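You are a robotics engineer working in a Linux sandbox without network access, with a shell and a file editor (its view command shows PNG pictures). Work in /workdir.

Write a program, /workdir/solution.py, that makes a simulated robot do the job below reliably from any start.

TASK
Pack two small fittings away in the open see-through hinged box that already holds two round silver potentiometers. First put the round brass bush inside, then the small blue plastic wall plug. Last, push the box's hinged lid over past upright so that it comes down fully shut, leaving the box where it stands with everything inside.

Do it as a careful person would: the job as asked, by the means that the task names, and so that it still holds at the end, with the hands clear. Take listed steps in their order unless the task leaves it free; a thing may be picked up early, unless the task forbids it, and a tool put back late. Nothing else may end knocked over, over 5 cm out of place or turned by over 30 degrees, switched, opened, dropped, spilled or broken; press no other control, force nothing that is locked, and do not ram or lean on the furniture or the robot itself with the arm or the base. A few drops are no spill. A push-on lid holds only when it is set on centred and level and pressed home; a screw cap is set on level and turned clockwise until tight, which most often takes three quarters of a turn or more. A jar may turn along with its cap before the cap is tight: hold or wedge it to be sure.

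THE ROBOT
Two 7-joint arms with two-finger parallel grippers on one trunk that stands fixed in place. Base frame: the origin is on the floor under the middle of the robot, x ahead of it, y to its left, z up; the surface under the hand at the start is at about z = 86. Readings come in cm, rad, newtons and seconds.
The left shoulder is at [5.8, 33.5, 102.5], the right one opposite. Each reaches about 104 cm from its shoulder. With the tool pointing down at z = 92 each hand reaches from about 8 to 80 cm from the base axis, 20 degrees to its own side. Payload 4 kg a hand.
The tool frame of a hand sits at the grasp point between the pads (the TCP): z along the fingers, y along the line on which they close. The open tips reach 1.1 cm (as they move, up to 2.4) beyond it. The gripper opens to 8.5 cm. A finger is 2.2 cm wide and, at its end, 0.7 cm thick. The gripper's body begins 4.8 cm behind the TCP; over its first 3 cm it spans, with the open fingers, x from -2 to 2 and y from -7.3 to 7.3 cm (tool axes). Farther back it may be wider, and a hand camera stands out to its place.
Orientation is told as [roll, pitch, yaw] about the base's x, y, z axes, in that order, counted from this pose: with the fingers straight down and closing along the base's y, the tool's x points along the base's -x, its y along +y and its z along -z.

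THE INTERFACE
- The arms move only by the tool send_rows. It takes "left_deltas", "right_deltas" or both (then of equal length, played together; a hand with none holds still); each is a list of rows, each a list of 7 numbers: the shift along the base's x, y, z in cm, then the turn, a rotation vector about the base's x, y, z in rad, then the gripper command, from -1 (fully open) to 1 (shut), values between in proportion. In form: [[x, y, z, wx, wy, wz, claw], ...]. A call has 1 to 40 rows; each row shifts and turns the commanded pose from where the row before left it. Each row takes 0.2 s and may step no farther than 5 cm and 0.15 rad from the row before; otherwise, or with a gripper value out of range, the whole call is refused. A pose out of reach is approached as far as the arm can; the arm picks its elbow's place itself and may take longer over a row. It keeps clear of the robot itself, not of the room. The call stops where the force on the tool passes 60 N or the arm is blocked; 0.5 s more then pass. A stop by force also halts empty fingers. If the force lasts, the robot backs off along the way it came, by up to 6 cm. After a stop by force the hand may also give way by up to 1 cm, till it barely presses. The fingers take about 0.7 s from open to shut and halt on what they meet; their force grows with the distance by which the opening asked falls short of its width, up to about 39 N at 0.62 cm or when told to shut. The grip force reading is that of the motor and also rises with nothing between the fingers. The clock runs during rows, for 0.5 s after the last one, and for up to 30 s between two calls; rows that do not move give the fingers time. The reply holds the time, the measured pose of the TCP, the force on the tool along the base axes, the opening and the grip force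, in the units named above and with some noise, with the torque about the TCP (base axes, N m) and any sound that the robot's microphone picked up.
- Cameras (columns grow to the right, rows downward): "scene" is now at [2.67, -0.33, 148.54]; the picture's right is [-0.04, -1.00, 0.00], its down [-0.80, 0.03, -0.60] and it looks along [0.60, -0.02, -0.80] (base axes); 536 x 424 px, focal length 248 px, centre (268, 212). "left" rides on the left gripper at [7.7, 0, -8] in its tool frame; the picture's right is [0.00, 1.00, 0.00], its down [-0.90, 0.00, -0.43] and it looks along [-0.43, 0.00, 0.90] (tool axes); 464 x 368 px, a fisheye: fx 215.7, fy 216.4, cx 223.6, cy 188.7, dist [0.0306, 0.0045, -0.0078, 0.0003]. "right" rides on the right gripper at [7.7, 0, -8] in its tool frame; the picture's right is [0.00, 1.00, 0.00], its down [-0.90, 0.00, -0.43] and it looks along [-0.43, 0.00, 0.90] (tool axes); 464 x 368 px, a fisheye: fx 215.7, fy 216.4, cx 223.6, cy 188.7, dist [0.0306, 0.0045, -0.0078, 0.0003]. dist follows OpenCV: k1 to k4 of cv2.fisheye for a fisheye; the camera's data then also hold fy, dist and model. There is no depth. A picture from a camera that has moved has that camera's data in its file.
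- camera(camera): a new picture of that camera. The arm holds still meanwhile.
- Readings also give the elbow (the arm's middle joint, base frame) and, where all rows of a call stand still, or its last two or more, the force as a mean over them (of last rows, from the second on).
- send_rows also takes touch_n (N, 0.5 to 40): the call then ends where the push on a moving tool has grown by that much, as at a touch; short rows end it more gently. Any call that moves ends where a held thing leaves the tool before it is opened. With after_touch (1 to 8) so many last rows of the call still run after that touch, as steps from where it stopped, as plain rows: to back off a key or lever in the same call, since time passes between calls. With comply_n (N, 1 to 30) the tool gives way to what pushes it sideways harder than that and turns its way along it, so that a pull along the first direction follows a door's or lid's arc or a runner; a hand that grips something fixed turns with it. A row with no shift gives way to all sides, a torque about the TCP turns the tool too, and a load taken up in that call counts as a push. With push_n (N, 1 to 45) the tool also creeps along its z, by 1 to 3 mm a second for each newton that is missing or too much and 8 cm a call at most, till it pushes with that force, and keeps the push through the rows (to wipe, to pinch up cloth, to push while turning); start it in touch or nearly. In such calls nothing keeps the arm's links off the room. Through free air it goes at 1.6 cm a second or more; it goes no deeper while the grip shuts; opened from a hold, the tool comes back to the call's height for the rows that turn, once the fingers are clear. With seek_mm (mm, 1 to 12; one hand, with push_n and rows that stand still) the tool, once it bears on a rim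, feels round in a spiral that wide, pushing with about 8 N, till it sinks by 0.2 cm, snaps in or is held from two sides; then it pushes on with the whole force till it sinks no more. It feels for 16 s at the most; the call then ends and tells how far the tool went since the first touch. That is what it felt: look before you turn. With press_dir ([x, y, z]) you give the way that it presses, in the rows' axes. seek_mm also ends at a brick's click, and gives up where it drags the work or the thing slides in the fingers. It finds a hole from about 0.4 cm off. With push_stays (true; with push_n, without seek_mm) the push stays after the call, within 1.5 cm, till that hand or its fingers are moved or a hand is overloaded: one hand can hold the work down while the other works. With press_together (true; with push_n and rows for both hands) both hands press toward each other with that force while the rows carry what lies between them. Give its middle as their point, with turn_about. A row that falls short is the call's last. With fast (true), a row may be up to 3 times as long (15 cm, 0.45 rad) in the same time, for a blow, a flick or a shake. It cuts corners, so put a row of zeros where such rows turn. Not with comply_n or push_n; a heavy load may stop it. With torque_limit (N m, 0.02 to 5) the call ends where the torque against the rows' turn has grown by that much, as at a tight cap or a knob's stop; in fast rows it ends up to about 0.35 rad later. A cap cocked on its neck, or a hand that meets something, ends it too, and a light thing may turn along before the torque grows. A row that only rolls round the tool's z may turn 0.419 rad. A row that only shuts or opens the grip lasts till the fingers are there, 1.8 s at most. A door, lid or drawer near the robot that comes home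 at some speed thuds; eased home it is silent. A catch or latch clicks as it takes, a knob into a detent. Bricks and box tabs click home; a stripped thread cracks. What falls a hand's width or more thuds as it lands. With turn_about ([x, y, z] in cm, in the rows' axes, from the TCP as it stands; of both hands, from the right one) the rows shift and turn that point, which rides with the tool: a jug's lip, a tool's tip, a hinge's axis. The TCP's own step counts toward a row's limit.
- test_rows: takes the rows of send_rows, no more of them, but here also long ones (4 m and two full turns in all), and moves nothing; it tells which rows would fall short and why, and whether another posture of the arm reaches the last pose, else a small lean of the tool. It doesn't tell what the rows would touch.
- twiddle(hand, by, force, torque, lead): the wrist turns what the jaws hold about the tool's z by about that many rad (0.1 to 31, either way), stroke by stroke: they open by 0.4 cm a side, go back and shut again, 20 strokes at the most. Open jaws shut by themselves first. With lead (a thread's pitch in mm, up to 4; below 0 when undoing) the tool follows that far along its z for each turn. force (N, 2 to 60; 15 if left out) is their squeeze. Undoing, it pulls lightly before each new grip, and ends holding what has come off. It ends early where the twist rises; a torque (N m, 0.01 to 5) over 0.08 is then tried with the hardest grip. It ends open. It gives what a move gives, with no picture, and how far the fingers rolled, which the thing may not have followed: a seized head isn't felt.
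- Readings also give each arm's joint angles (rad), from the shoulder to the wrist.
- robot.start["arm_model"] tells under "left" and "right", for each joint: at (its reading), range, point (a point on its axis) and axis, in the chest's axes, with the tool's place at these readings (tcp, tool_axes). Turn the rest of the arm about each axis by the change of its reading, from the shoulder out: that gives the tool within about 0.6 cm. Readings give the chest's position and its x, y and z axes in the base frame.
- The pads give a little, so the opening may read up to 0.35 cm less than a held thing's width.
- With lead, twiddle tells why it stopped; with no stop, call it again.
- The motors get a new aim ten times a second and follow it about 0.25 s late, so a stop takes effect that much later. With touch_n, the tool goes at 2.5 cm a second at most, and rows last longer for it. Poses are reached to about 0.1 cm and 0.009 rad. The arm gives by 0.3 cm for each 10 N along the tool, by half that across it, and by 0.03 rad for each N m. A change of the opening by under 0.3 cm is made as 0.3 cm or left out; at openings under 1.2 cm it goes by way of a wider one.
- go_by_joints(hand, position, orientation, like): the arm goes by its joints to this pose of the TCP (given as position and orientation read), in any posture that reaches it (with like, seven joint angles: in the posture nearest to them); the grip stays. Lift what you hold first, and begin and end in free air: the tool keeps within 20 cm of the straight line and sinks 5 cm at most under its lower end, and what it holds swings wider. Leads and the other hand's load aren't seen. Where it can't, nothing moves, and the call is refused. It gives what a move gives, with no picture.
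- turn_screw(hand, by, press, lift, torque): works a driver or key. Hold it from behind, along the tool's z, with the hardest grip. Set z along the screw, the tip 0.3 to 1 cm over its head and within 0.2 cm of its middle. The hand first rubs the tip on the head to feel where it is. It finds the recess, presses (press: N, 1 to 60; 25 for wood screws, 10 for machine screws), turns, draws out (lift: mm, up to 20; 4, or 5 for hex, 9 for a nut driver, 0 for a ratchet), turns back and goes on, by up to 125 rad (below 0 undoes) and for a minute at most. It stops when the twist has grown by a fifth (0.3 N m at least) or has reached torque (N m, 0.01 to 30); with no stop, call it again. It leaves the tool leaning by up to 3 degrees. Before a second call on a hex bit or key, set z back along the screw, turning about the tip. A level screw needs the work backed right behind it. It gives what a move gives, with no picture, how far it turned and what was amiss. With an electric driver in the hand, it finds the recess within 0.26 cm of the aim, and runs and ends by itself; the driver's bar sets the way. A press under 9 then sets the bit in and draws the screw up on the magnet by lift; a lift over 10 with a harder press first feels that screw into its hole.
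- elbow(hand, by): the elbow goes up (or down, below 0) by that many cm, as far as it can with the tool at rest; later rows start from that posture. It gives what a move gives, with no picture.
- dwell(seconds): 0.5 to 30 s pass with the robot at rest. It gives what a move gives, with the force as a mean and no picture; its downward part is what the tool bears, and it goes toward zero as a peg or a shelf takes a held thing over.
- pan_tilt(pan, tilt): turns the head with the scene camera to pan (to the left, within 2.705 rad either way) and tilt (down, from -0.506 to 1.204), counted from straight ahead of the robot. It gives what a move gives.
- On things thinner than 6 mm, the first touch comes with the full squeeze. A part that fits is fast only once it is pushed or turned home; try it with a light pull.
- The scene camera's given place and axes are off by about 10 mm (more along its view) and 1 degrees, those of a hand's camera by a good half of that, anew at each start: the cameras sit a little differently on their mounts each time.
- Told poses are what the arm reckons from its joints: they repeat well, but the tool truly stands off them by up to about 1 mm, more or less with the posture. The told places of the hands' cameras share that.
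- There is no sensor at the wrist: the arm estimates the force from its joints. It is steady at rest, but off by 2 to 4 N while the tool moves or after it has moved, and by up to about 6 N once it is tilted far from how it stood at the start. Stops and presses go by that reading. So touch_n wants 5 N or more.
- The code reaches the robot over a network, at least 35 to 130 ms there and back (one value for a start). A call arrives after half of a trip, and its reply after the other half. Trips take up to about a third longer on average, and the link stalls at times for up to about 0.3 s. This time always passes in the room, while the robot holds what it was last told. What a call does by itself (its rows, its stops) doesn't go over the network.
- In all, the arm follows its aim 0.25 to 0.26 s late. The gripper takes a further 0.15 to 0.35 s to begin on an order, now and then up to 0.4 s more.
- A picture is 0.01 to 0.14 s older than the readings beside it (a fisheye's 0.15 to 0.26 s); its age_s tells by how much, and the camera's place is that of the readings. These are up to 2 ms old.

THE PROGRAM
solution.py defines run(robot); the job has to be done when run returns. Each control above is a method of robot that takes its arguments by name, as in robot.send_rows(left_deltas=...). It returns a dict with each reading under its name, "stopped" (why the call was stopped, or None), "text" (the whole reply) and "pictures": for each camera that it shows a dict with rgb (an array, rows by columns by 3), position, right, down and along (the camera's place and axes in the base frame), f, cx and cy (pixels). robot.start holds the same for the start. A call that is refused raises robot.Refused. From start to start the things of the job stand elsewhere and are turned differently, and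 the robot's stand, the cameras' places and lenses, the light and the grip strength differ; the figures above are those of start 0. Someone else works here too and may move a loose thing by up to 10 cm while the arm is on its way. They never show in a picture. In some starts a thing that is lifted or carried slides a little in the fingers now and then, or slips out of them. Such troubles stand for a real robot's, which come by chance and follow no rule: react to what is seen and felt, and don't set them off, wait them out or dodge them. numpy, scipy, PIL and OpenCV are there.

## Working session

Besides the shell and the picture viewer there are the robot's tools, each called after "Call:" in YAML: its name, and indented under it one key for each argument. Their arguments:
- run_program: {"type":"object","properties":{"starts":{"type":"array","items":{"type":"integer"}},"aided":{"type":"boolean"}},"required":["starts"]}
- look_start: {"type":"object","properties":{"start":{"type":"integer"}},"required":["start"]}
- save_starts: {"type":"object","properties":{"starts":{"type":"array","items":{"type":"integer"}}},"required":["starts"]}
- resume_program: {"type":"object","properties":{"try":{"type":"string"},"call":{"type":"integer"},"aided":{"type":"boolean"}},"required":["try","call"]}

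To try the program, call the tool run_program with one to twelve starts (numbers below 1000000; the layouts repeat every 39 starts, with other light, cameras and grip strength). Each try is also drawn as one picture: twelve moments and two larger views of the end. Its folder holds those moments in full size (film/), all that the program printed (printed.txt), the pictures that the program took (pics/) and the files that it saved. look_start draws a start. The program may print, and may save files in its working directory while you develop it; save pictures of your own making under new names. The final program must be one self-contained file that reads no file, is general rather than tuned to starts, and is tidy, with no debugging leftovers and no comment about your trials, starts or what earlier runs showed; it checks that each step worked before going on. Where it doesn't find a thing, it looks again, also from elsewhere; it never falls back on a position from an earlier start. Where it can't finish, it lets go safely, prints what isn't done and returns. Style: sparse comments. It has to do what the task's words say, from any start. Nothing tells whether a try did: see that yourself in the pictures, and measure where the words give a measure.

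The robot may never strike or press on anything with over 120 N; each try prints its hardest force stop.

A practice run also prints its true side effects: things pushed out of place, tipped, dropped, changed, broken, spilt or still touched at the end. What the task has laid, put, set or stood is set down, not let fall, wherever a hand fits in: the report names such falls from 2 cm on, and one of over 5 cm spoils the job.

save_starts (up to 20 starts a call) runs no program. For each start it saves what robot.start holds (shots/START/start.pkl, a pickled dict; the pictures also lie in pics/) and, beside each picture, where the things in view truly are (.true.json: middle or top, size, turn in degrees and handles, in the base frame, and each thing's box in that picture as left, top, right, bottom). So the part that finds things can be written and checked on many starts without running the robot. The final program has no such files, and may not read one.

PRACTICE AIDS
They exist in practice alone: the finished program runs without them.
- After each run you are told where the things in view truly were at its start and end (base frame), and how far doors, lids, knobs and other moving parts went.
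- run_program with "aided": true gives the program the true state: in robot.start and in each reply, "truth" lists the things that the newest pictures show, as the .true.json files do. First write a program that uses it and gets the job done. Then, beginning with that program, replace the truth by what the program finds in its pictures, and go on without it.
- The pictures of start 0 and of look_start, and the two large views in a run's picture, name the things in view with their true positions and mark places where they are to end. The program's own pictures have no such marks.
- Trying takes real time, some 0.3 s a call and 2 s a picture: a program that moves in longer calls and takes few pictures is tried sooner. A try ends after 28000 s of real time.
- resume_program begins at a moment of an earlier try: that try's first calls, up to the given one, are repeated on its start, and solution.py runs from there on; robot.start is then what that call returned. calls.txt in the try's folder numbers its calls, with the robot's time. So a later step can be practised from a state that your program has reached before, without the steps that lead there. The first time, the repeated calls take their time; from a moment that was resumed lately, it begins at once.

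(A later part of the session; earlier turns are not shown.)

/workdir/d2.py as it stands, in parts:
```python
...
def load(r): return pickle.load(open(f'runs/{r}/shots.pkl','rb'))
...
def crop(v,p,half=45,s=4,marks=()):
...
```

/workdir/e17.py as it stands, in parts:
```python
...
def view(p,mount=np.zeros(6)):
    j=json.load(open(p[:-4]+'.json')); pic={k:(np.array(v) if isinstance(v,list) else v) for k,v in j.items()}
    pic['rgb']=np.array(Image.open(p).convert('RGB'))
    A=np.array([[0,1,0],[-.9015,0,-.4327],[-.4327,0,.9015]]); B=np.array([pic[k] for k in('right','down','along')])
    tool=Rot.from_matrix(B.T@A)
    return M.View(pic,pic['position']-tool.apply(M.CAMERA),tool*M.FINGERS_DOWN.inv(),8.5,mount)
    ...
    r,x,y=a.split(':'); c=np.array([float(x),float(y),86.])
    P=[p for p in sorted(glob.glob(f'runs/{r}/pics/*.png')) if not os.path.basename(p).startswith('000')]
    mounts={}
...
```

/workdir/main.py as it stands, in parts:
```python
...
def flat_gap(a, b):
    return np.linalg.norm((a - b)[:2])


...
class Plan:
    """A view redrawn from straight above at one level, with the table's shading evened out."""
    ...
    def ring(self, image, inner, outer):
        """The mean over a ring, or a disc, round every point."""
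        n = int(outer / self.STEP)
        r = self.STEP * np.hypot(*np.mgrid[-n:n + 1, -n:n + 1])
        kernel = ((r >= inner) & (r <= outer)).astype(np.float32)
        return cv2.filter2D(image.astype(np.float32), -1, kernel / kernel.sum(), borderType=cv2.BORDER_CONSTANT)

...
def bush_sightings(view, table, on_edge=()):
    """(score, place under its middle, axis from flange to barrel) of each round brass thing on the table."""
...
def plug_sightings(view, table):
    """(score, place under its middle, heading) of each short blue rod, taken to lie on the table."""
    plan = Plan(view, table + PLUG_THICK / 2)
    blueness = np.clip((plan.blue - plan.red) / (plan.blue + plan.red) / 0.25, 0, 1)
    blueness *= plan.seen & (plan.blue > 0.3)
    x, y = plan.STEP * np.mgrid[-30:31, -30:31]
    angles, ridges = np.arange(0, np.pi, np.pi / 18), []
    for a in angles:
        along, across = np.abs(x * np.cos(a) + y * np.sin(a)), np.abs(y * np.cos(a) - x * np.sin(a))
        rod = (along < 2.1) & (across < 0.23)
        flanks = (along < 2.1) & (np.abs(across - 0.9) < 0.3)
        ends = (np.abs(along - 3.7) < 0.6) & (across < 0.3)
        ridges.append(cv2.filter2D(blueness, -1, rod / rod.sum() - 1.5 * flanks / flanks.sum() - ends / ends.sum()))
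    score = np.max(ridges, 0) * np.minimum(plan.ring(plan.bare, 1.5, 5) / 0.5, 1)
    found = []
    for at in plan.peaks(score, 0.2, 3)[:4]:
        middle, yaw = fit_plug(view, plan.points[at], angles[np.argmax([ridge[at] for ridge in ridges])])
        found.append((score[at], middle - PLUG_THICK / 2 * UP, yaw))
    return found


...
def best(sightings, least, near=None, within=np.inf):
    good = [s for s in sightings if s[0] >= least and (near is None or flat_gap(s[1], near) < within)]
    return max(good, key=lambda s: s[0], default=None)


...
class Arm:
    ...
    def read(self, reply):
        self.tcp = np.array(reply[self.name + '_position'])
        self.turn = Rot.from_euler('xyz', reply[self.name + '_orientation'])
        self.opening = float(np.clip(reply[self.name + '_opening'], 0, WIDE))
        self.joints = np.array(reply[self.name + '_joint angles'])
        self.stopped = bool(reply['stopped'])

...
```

```bash
cd /workdir && cat > e20.py <<'EOF'
from e17 import *
import multiprocessing as mp
cv2.setNumThreads(1)
def box_of(start):
    for h in('scene','left','right'):
        for t in json.load(open(f'shots/{start%39}/pics/000_{h}.true.json'))['things']:
            if t['name']=='clear parts box': return np.array([*t['centre'][:2],86.])
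def one(r):
    c=box_of(int(r.split('start')[1])); out=[]
    for p in sorted(glob.glob(r+'/pics/*.png')):
        if os.path.basename(p).startswith('000') or 'scene' in p: continue
        v=view(p); plan=M.Plan(v,86.22); dark=plan.seen&(plan.green<0.35)
        bare=plan.ring(plan.bare,1.5,5); dk=plan.ring(dark,1.5,5); dk2=plan.ring(dark,0,3)
        for s in M.plug_sightings(v,86.):
            if M.flat_gap(s[1],c)>45: continue
            at=np.unravel_index(np.linalg.norm(plan.points-s[1],axis=2).argmin(),bare.shape)
            out.append((p,float(s[0]),s[1]-c,float(bare[at]),float(dk[at]),float(dk2[at]),s[1]))
    return out
if __name__=='__main__':
    R=[r for r in sorted(glob.glob('runs/0*')) if int(r[5:8])>=11]
    with mp.Pool(2) as P: O=sum(P.map(one,R,1),[])
    pickle.dump(O,open(sys.argv[1],'wb')); print(len(R),len(O))
EOF
time python e20.py plugs_old.pkl
```

```text
Still running in the background as job /tmp/bash_jobs.1000/a09fdea36075 (pid 5568).
```

```bash
cd /workdir && cat /tmp/bash_jobs.1000/a09fdea36075/std*; cat > e21.py <<'EOF'
import pickle,sys,numpy as np
np.set_printoptions(precision=2,suppress=True,linewidth=200)
O=pickle.load(open(sys.argv[1],'rb'))
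def kind(o):
    d=o[2]
    if abs(d[0])<3.1 and abs(d[1])<5.3: return 'in'
    if np.hypot(d[0]+3,d[1]+16.3)<3: return 'home'
    if np.hypot(d[0]+3,d[1]+16.3)<13 or np.hypot(d[0],d[1])<14: return 'near'
    return 'far'
for k in('in','home','near','far'):
    A=np.array([[o[1],*o[3:6]] for o in O if kind(o)==k and o[1]>.33])
    print(k,len(A)); 
    if len(A): print(np.percentile(A,[0,1,5,50,95,99,100],axis=0).T)
for o in sorted(O,key=lambda o:-o[1]):
    if kind(o)=='far' and o[1]>.3: print(o[0][5:].replace('/pics',''),round(o[1],2),o[2][:2],np.array(o[3:6]))
EOF
python e21.py plugs_old.pkl | head -90
```

```text
real	10m29.166s
user	20m25.317s
sys	0m4.002s
66 1793
in 368
[[ 0.34  0.35  0.4   0.67  0.92  0.99  1.  ]
 [ 0.4   0.55  0.59  0.72  0.89  0.94  0.97]
 [-0.   -0.    0.    0.02  0.22  0.27  0.53]
 [-0.   -0.    0.    0.05  0.24  0.27  0.76]]
home 975
[[ 0.33  0.36  0.42  0.71  0.89  0.94  0.96]
 [ 0.51  0.54  0.75  0.99  1.    1.    1.  ]
 [-0.   -0.   -0.    0.    0.06  0.1   0.12]
 [-0.   -0.   -0.    0.    0.02  0.04  0.07]]
near 227
[[ 0.35  0.37  0.69  0.82  0.89  0.92  0.94]
 [ 0.23  0.52  0.77  0.98  0.99  1.    1.  ]
 [-0.   -0.   -0.    0.    0.09  0.13  0.71]
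 [-0.   -0.   -0.    0.    0.04  0.09  0.85]]
far 24
[[0.34 0.34 0.34 0.46 0.86 0.89 0.9 ]
 [0.32 0.33 0.34 0.44 0.55 0.62 0.64]
 [0.06 0.06 0.07 0.33 0.43 0.44 0.45]
 [0.07 0.07 0.09 0.47 0.63 0.66 0.67]]
013_start26/122_right.png 0.9 [-17.65   3.34] [0.55 0.43 0.33]
013_start26/120_right.png 0.86 [-17.35   2.09] [0.55 0.31 0.33]
013_start26/127_right.png 0.86 [-16.85   2.14] [0.53 0.35 0.14]
013_start26/125_right.png 0.83 [-17.17   2.23] [0.64 0.33 0.18]
024_start383017/025_left.png 0.7 [-17.81  30.59] [0.47 0.35 0.55]
022_start30/069_left.png 0.69 [-17.2   22.37] [0.47 0.39 0.49]
024_start383017/116_left.png 0.66 [-17.86  30.34] [0.46 0.36 0.56]
013_start27/056_left.png 0.62 [-16.8   24.98] [0.44 0.16 0.33]
024_start383017/038_left.png 0.54 [-17.84  30.54] [0.45 0.35 0.55]
013_start27/060_left.png 0.49 [-16.53  21.7 ] [0.43 0.11 0.19]
022_start35/054_left.png 0.48 [-18.74  30.47] [0.43 0.33 0.4 ]
024_start383017/102_left.png 0.48 [-17.86  30.35] [0.45 0.36 0.59]
024_start462737/025_left.png 0.45 [-18.51  32.07] [0.49 0.31 0.51]
022_start30/067_left.png 0.45 [-17.91  27.07] [0.39 0.4  0.54]
012_start27/059_left.png 0.43 [-18.08  27.15] [0.32 0.25 0.49]
023_start262891/085_right.png 0.41 [ 29.81 -16.31] [0.41 0.18 0.57]
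013_start26/059_left.png 0.41 [-18.2   25.81] [0.34 0.45 0.67]
013_start28/091_left.png 0.41 [-18.38  29.37] [0.37 0.23 0.45]
013_start27/054_left.png 0.39 [-17.42  28.67] [0.39 0.43 0.58]
012_start27/066_left.png 0.37 [-16.67  26.59] [0.4  0.12 0.15]
012_start27/068_left.png 0.35 [-16.62  26.97] [0.4  0.12 0.15]
013_start24/030_left.png 0.35 [-16.68  10.54] [0.47 0.07 0.08]
023_start690299/089_left.png 0.34 [-17.56  30.42] [0.43 0.42 0.63]
012_start24/030_left.png 0.34 [-16.64  10.64] [0.47 0.06 0.07]
023_start233319/063_right.png 0.33 [ 33.6  -23.95] [0.43 0.01 0.07]
012_start27/172_left.png 0.3 [-17.21  24.15] [0.45 0.4  0.49]
```

```bash
cd /workdir && cat > e22.py <<'EOF'
from e17 import *
O=pickle.load(open('plugs_old.pkl','rb'))
S=sorted([o for o in O if o[1]>.33 and (o[5]>.28 or o[3]<.5)],key=lambda o:-o[1])
ims=[]
for o in S[:40]:
    im=crop(view(o[0]),o[6],32,2,[([o[6]],(0,0,255))])
    for y,t in((10,o[0][5:].replace('/pics','').replace('_start',':')[:-8]),(122,'%.2f %.2f %.2f'%(o[1],o[3],o[5]))):
        cv2.putText(im,t,(1,y),0,.38,(0,0,0),3); cv2.putText(im,t,(1,y),0,.38,(0,255,255),1)
    ims.append(im)
print(len(S))
while len(ims)%8: ims.append(ims[0]*0)
cv2.imwrite('v/a.png',np.vstack([np.hstack(ims[i:i+8]) for i in range(0,len(ims),8)]))
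EOF
python e22.py
```

```text
28
```

View /workdir/v/a.png

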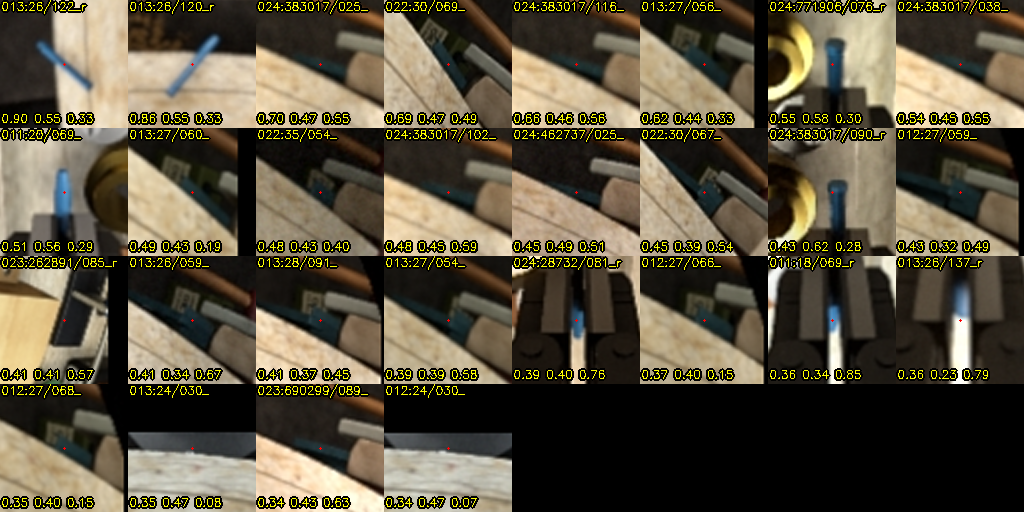

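```bash
cd /workdir && cat > e23.py <<'EOF'
from e17 import *
import multiprocessing as mp
cv2.setNumThreads(1)
from collections import defaultdict
O=pickle.load(open('plugs_old.pkl','rb'))
def kind(o):
    d=o[2]
    if abs(d[0])<3.1 and abs(d[1])<5.3: return 'in'
    if np.hypot(d[0]+3,d[1]+16.3)<3: return 'home'
    if np.hypot(d[0]+3,d[1]+16.3)<13 or np.hypot(d[0],d[1])<14 or (o[1]>.8): return 'near'
    return 'far'
def one(o):
    v=view(o[0]); plan=M.Plan(v,86.22)
    near=np.linalg.norm((plan.points-o[6])[...,:2],axis=2)<2
    b=np.clip((plan.blue-plan.red)/(plan.blue+plan.red)/.25,0,1)*plan.seen*(plan.blue>.3)*near
    return (b*plan.blue).sum()/(b.sum()+1e-9)
if __name__=='__main__':
    rng=np.random.default_rng(0)
    S=[o for o in O if o[1]>.25 and (kind(o) in('far','in') or rng.random()<.25 or o[1]<.45)]
    with mp.Pool(2) as P: B=P.map(one,S,8)
    for k in('in','home','near','far'):
        A=np.array([b for o,b in zip(S,B) if kind(o)==k]); print(k,len(A),np.percentile(A,[0,1,5,25,50,95,99,100]))
    for o,b in sorted(zip(S,B),key=lambda x:x[1]):
        if kind(o)=='far' and b>.42 or kind(o)!='far' and b<.5: print(kind(o),o[0][5:],round(o[1],2),round(b,2))
EOF
time python e23.py | head -70
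```

```text
in 386 [0.51 0.59 0.65 0.76 0.8  1.05 1.17 1.35]
home 314 [0.76 0.77 0.8  0.84 0.86 0.91 0.94 0.96]
near 61 [0.7  0.73 0.79 0.87 0.93 0.99 1.01 1.02]
far 38 [0.34 0.34 0.35 0.39 0.42 0.95 1.18 1.18]
far 023_start690299/pics/104_left.png 0.28 0.43
far 012_start27/pics/068_left.png 0.35 0.43
far 011_start8/pics/065_right.png 0.28 0.43
far 023_start690299/pics/089_left.png 0.34 0.44
far 023_start233319/pics/063_right.png 0.33 0.46
far 022_start34/pics/044_left.png 0.28 0.47
far 013_start27/pics/060_left.png 0.49 0.47
far 022_start36/pics/104_left.png 0.27 0.53
far 024_start750234/pics/114_left.png 0.27 0.57
far 013_start24/pics/030_left.png 0.35 0.59
far 012_start24/pics/030_left.png 0.34 0.62
far 012_start26/pics/030_left.png 0.25 0.67
far 011_start20/pics/056_left.png 0.28 0.78
far 023_start490928/pics/045_left.png 0.26 0.86
far 024_start750234/pics/046_left.png 0.26 0.87
far 011_start21/pics/039_left.png 0.26 0.9
far 013_start27/pics/121_right.png 0.3 1.18
far 023_start401977/pics/057_right.png 0.26 1.18
real	1m10.005s
user	1m57.154s
sys	0m19.474s
```

```bash
cd /workdir && python - <<'EOF'
s=open('main.py').read()
old="""    score = np.max(ridges, 0) * np.minimum(plan.ring(plan.bare, 1.5, 5) / 0.5, 1)
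"""
new="""    brightness = plan.ring(blueness * plan.blue, 0, 2) / (plan.ring(blueness, 0, 2) + 1e-4)
    score = np.max(ridges, 0) * np.clip((brightness - 0.37) / 0.18, 0, 1)
    score *= np.minimum(plan.ring(plan.bare, 1.5, 5) / 0.5, 1)
"""
assert s.count(old)==1
s=s.replace(old,new)
old2='of each short blue rod, taken'
assert s.count(old2)==1
s=s.replace(old2,'of each short, bright blue rod, taken')
open('main.py','w').write(s)
EOF
diff main_v3.py main.py
cat > e24.py <<'EOF'
from e17 import *
import multiprocessing as mp
cv2.setNumThreads(1)
O=pickle.load(open('plugs_old.pkl','rb'))
def kind(o):
    d=o[2]
    if abs(d[0])<3.1 and abs(d[1])<5.3: return 'in'
    if np.hypot(d[0]+3,d[1]+16.3)<3: return 'home'
    if np.hypot(d[0]+3,d[1]+16.3)<13 or np.hypot(d[0],d[1])<14 or (o[1]>.8): return 'near'
    return 'far'
def one(o):
    s=M.best(M.plug_sightings(view(o[0]),86.),0,o[6],2.5)
    return (s[0],M.flat_gap(s[1],o[6])) if s else (0,0)
if __name__=='__main__':
    rng=np.random.default_rng(1)
    S=[o for o in O if o[1]>.25 and (kind(o) in('far','in') or rng.random()<.2 or o[1]<.45 or o[3]<.6)]
    with mp.Pool(2) as P: B=P.map(one,S,8)
    for k in('in','home','near'):
        A=np.array([(b[0]-o[1],b[1]) for o,b in zip(S,B) if kind(o)==k]); print(k,len(A),'worst change',A[:,0].min(),'n changed',(A[:,0]<-.01).sum(),'shift',A[:,1].max())
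    print('far old',np.sort([o[1] for o in S if kind(o)=='far'])[::-1][:14])
    print('far new',np.sort([b[0] for o,b in zip(S,B) if kind(o)=='far'])[::-1][:14])
EOF
time python e24.py; for r in runs/024_*; do echo $r dwell=$(grep -c dwell $r/calls.txt) calls=$(wc -l < $r/calls.txt); done
```

```text
366c366
<     """(score, place under its middle, heading) of each short blue rod, taken to lie on the table."""
---
>     """(score, place under its middle, heading) of each short, bright blue rod, taken to lie on the table."""
378c378,380
<     score = np.max(ridges, 0) * np.minimum(plan.ring(plan.bare, 1.5, 5) / 0.5, 1)
---
>     brightness = plan.ring(blueness * plan.blue, 0, 2) / (plan.ring(blueness, 0, 2) + 1e-4)
>     score = np.max(ridges, 0) * np.clip((brightness - 0.37) / 0.18, 0, 1)
>     score *= np.minimum(plan.ring(plan.bare, 1.5, 5) / 0.5, 1)
in 386 worst change -0.09814658761024475 n changed 3 shift 1.158842678753228
home 290 worst change 0.0 n changed 0 shift 0.0
near 53 worst change 0.0 n changed 0 shift 0.0
far old [0.7  0.69 0.66 0.62 0.54 0.49 0.48 0.48 0.45 0.45 0.43 0.41 0.41 0.41]
far new [0.35 0.34 0.33 0.33 0.3  0.3  0.29 0.28 0.28 0.27 0.27 0.26 0.26 0.26]
runs/024_start187364 dwell=0 calls=84
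runs/024_start213257 dwell=0 calls=84
runs/024_start28732 dwell=0 calls=87
runs/024_start338299 dwell=0 calls=84
runs/024_start383017 dwell=0 calls=95
runs/024_start386282 dwell=0 calls=88
runs/024_start425256 dwell=0 calls=84
runs/024_start462737 dwell=0 calls=84
runs/024_start531400 dwell=0 calls=82
runs/024_start750234 dwell=0 calls=95
runs/024_start771906 dwell=0 calls=83
runs/024_start84402 dwell=1 calls=107
real	2m44.092s
user	5m10.574s
sys	0m11.079s
```

```bash
cd /workdir && cp main.py main_v4.py && cp main.py solution.py && awk 'length>120' solution.py | wc -l
```

```text
0
```

Call:
run_program:
  starts: [383017]
  aided: false

```text
start 383017: the program ran to its end; ended at 332 s after 161 calls; force stops 0; side effects: none; picture: runs/025_start383017/film.png
truly, at the start (base frame, cm): brass guide bush middle [61.0, 18.0, 86.9], turned -90.0 degrees; clear parts box middle [62.0, 3.0, 87.8], turned -90.0 degrees; blue wall plug middle [59.0, -13.3, 86.2], turned -90.0 degrees; clear box lid middle [66.8, 3.0, 92.5], turned to 120.0 degrees (shut 0.0, open 120.0); volume potentiometer middle [62.0, 6.2, 87.3], turned -90.0 degrees; volume potentiometer middle [62.0, -0.1, 87.3], turned -74.0 degrees; tape hook middle [54.3, 45.2, 87.2], slid to -0.0 (shut 0.0, open 4.5); tester switch middle [73.9, 19.6, 88.0], turned to -12.0 degrees (shut -12.0, open 12.0); small tape measure middle [56.5, 48.4, 87.3], turned -90.0 degrees; router switch middle [78.6, 2.0, 98.9], turned to -12.0 degrees (shut -12.0, open 12.0); coil tester middle [79.0, 24.0, 88.1], turned -90.0 degrees; mahogany chip middle [75.0, 34.0, 86.5], turned -75.0 degrees; router battery middle [82.5, 2.0, 105.0], turned -90.0 degrees
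truly, at the end (base frame, cm): brass guide bush middle [61.0, 3.1, 87.3], turned -128.0 degrees; clear parts box middle [62.1, 3.0, 87.8], turned -90.0 degrees; blue wall plug middle [63.6, 3.2, 86.6], turned -91.0 degrees; clear box lid middle [62.0, 3.0, 89.8], turned to -0.0 degrees (shut 0.0, open 120.0); tape hook middle [54.3, 45.2, 87.2], slid to -0.0 (shut 0.0, open 4.5); small tape measure middle [56.5, 48.4, 87.3], turned -90.0 degrees; vice jaw middle [42.1, 52.0, 81.2], slid to -0.0 (shut 0.0, open 10.0); vice handle middle [42.0, 51.2, 76.7], turned to -0.0 degrees (shut 0.0, open 4500.0); maple chip middle [72.5, -49.0, 86.5], turned -71.0 degrees; mahogany chip middle [75.0, 34.0, 86.5], turned -75.0 degrees; tapered maple offcut middle [70.6, 57.0, 86.3], turned -90.0 degrees; tester switch middle [73.9, 19.6, 88.0], turned to -12.0 degrees (shut -12.0, open 12.0)
truly, parts that move: clear box lid turns from 0 (shut) to 120 (open) degrees: 120 at the start, -0 to 120 on the way, -0 at the end; tape hook slides from 0 (shut) to 45 (open) mm: -0 at the start, -0 to -0 on the way, -0 at the end; tester switch turns from -12 (shut) to 12 (open) degrees: -12 at the start, -12 to -12 on the way, -12 at the end; router switch turns from -12 (shut) to 12 (open) degrees: -12 at the start, -12 to -12 on the way, -12 at the end; vice jaw slides from 0 (shut) to 100 (open) mm: -0 at the start, -0 to -0 on the way, -0 at the end; long clamp head slides from -40 (shut) to 39 (open) mm: 0 at the start, 0 to 0 on the way, 0 at the end; vice handle turns from 0 (shut) to 4500 (open) degrees: -0 at the start, -0 to -0 on the way, -0 at the end; long clamp jaw slides from -3 (shut) to 8 (open) mm: -0.5 at the start, -0.5 to -0.5 on the way, -0.5 at the end
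Done: both fittings are in the box and its lid is shut.
```

```bash
cd /workdir && awk '{printf "%s:%s%s ", $1, substr($4,1,1), ($4=="send_rows"?"":"@"$2)}' runs/025_start383017/calls.txt; echo; cat > e25.py <<'EOF'
from e17 import *
r=sys.argv[1]; c=np.array([float(sys.argv[2]),float(sys.argv[3]),86.])
ims=[]
for p in sorted(glob.glob(f'runs/{r}/pics/*.png')):
    if os.path.basename(p).startswith('000'): continue
    v=view(p)
    b=[(round(float(s[0]),2),np.round(s[1][:2],1).tolist()) for s in M.bush_sightings(v,86.) if s[0]>.2 and M.flat_gap(s[1],c)<35]
    g=[(round(float(s[0]),2),np.round(s[1][:2],1).tolist()) for s in M.plug_sightings(v,86.) if s[0]>.25 and M.flat_gap(s[1],c)<35]
    print(os.path.basename(p)[:-4],np.round(v.origin).astype(int),'B',b,'P',g)
    im=cv2.resize(cv2.imread(p),None,fx=.33,fy=.33,interpolation=cv2.INTER_AREA); cv2.putText(im,os.path.basename(p)[:5],(1,12),0,.45,(0,255,255),1); ims.append(im)
while len(ims)%9: ims.append(ims[0]*0)
cv2.imwrite('v/a.png',np.vstack([np.hstack(ims[i:i+9]) for i in range(0,len(ims),9)]))
EOF
python e25.py 025_start383017 62 3
```

```text
1:s 2:s 3:s 4:c@10.3 5:s 6:s 7:c@15.2 8:s 9:s 10:s 11:s 12:s 13:s 14:s 15:s 16:s 17:c@37.1 18:s 19:c@40.0 20:s 21:c@44.1 22:s 23:c@53.3 24:s 25:c@55.4 26:s 27:s 28:c@58.6 29:s 30:s 31:s 32:d@65.8 33:s 34:s 35:c@70.9 36:s 37:c@73.9 38:s 39:c@78.0 40:s 41:c@84.6 42:s 43:c@86.7 44:s 45:s 46:c@90.0 47:s 48:s 49:s 50:s 51:s 52:c@98.2 53:s 54:s 55:s 56:s 57:s 58:s 59:s 60:c@121.0 61:s 62:c@124.0 63:s 64:c@128.1 65:s 66:c@134.2 67:s 68:c@136.7 69:s 70:s 71:s 72:s 73:s 74:d@147.1 75:s 76:s 77:c@153.9 78:s 79:c@156.9 80:s 81:c@161.0 82:s 83:c@165.9 84:s 85:c@168.4 86:s 87:s 88:s 89:s 90:s 91:s 92:d@181.0 93:s 94:s 95:c@187.7 96:s 97:c@190.6 98:s 99:c@194.7 100:s 101:c@200.7 102:s 103:c@203.4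 104:s 105:s 106:s 107:s 108:s 109:s 110:d@214.9 111:s 112:s 113:s 114:c@228.3 115:s 116:c@231.2 117:s 118:c@235.3 119:s 120:c@241.3 121:s 122:c@243.9 123:s 124:s 125:s 126:s 127:s 128:s 129:s 130:s 131:c@257.7 132:s 133:s 134:s 135:s 136:s 137:s 138:c@271.2 139:s 140:c@274.1 141:s 142:c@278.2 143:s 144:c@283.8 145:s 146:c@286.8 147:s 148:c@290.9 149:s 150:s 151:s 152:s 153:s 154:s 155:s 156:c@316.0 157:s 158:c@319.0 159:s 160:c@323.1 161:s 
005_left [ 35  25 118] B [(0.65, [60.9, 17.7])] P []
009_right [ 35 -25 118] B [(0.21, [74.0, -27.7])] P [(0.55, [57.8, -13.5])]
022_left [ 49  -5 107] B [(0.68, [60.9, 17.7])] P [(0.82, [59.1, -13.6])]
025_left [ 48  11 111] B [(0.67, [61.0, 17.6]), (0.2, [43.4, 15.1])] P [(0.48, [59.2, -13.9])]
027_left [ 62   3 107] B [(0.66, [61.4, 18.0])] P []
030_left [ 53  17 107] B [(0.66, [61.1, 17.6]), (0.22, [81.5, -13.2])] P [(0.33, [59.2, -12.8])]
032_left [ 53  17 100] B [(0.68, [61.1, 17.6])] P []
036_left [53 17 98] B [(0.69, [61.1, 17.7])] P []
045_left [ 49  -5 107] B [(0.7, [56.7, 13.2])] P [(0.7, [59.1, -13.7])]
047_left [ 48  11 111] B [(0.6, [56.8, 13.2]), (0.21, [43.4, 15.1]), (0.21, [77.0, -10.8])] P [(0.42, [59.1, -13.8])]
050_left [ 62   3 107] B [(0.66, [57.2, 13.6])] P []
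053_left [ 50   9 107] B [(0.67, [57.1, 13.3])] P [(0.36, [59.4, -12.4])]
055_left [ 50   9 100] B [(0.68, [57.0, 13.3])] P []
059_left [50  9 98] B [(0.71, [57.0, 13.3])] P []
066_left [ 54   3 102] B [(0.49, [64.8, 2.6])] P [(0.87, [59.1, -13.8])]
077_right [ 49  11 107] B [(0.57, [60.3, 3.0]), (0.22, [73.9, -11.3])] P [(0.8, [58.2, -13.1])]
079_right [ 48  -5 111] B [(0.7, [60.2, 3.0])] P [(0.85, [58.1, -13.2])]
082_right [ 62   3 107] B [(0.24, [60.8, 4.0]), (0.23, [76.7, -9.2])] P [(0.79, [58.9, -12.4])]
084_right [ 59  -6 107] B [] P [(0.85, [58.8, -12.4])]
087_right [59 -6 99] B [] P [(0.89, [58.8, -12.5])]
098_right [ 49  11 107] B [(0.57, [60.3, 2.8])] P [(0.83, [58.0, -12.9])]
100_right [ 48  -5 111] B [(0.7, [60.2, 3.0])] P [(0.83, [57.9, -13.0])]
102_right [ 62   3 107] B [(0.23, [60.8, 4.0])] P [(0.86, [58.7, -12.3])]
105_right [ 58  -6 107] B [] P [(0.83, [58.7, -12.3])]
107_right [58 -5 99] B [] P [(0.84, [58.7, -12.3])]
119_right [ 49  11 107] B [(0.57, [60.3, 2.9])] P [(0.89, [49.6, -5.5])]
121_right [ 48  -5 111] B [(0.69, [60.1, 3.0])] P [(0.86, [49.4, -5.6])]
123_right [ 62   3 107] B [(0.28, [61.1, 3.8])] P [(0.89, [50.2, -4.8])]
126_right [ 49   2 107] B [(0.66, [60.8, 3.9])] P [(0.91, [50.0, -4.8])]
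128_right [49  2 99] B [(0.68, [60.9, 3.9])] P [(0.92, [50.0, -4.8])]
141_left [ 49  -5 107] B [(0.6, [61.3, 2.9])] P [(0.8, [54.3, -5.9])]
143_left [ 48  11 111] B [(0.53, [61.3, 2.6]), (0.21, [43.3, 14.9]), (0.23, [75.2, -11.9])] P [(0.62, [54.4, -6.0])]
145_left [ 62   3 107] B [] P [(0.49, [54.6, -4.9])]
148_left [ 54 -12 107] B [(0.42, [61.7, 3.6])] P [(0.75, [54.7, -5.3])]
150_left [ 55 -13  99] B [] P [(0.81, [54.7, -5.3])]
160_left [ 59  -4 101] B [(0.7, [61.5, 3.5]), (0.2, [78.7, -10.2])] P [(0.58, [64.6, 4.9])]
168_left [ 49  -5 107] B [(0.59, [61.2, 2.9])] P [(0.83, [64.0, 3.2])]
170_left [ 48  11 111] B [(0.49, [61.3, 2.7]), (0.2, [43.3, 15.1])] P [(0.56, [64.0, 2.6])]
172_left [ 62   3 107] B [] P [(0.66, [63.9, 3.1])]
174_left [ 49  -5 108] B [(0.59, [61.2, 2.9])] P [(0.81, [63.9, 3.2])]
177_left [ 48  11 112] B [(0.47, [61.2, 2.7]), (0.2, [43.4, 15.2])] P [(0.62, [64.0, 2.7])]
179_left [ 62   3 108] B [] P [(0.67, [64.0, 3.1])]
188_left [ 49  -5 107] B [(0.28, [61.2, 2.9])] P [(0.74, [64.0, 3.2])]
191_left [ 48  11 111] B [(0.42, [61.3, 2.6]), (0.2, [43.3, 14.9])] P [(0.44, [64.0, 2.7])]
193_left [ 62   3 107] B [] P [(0.29, [64.0, 2.8])]
```

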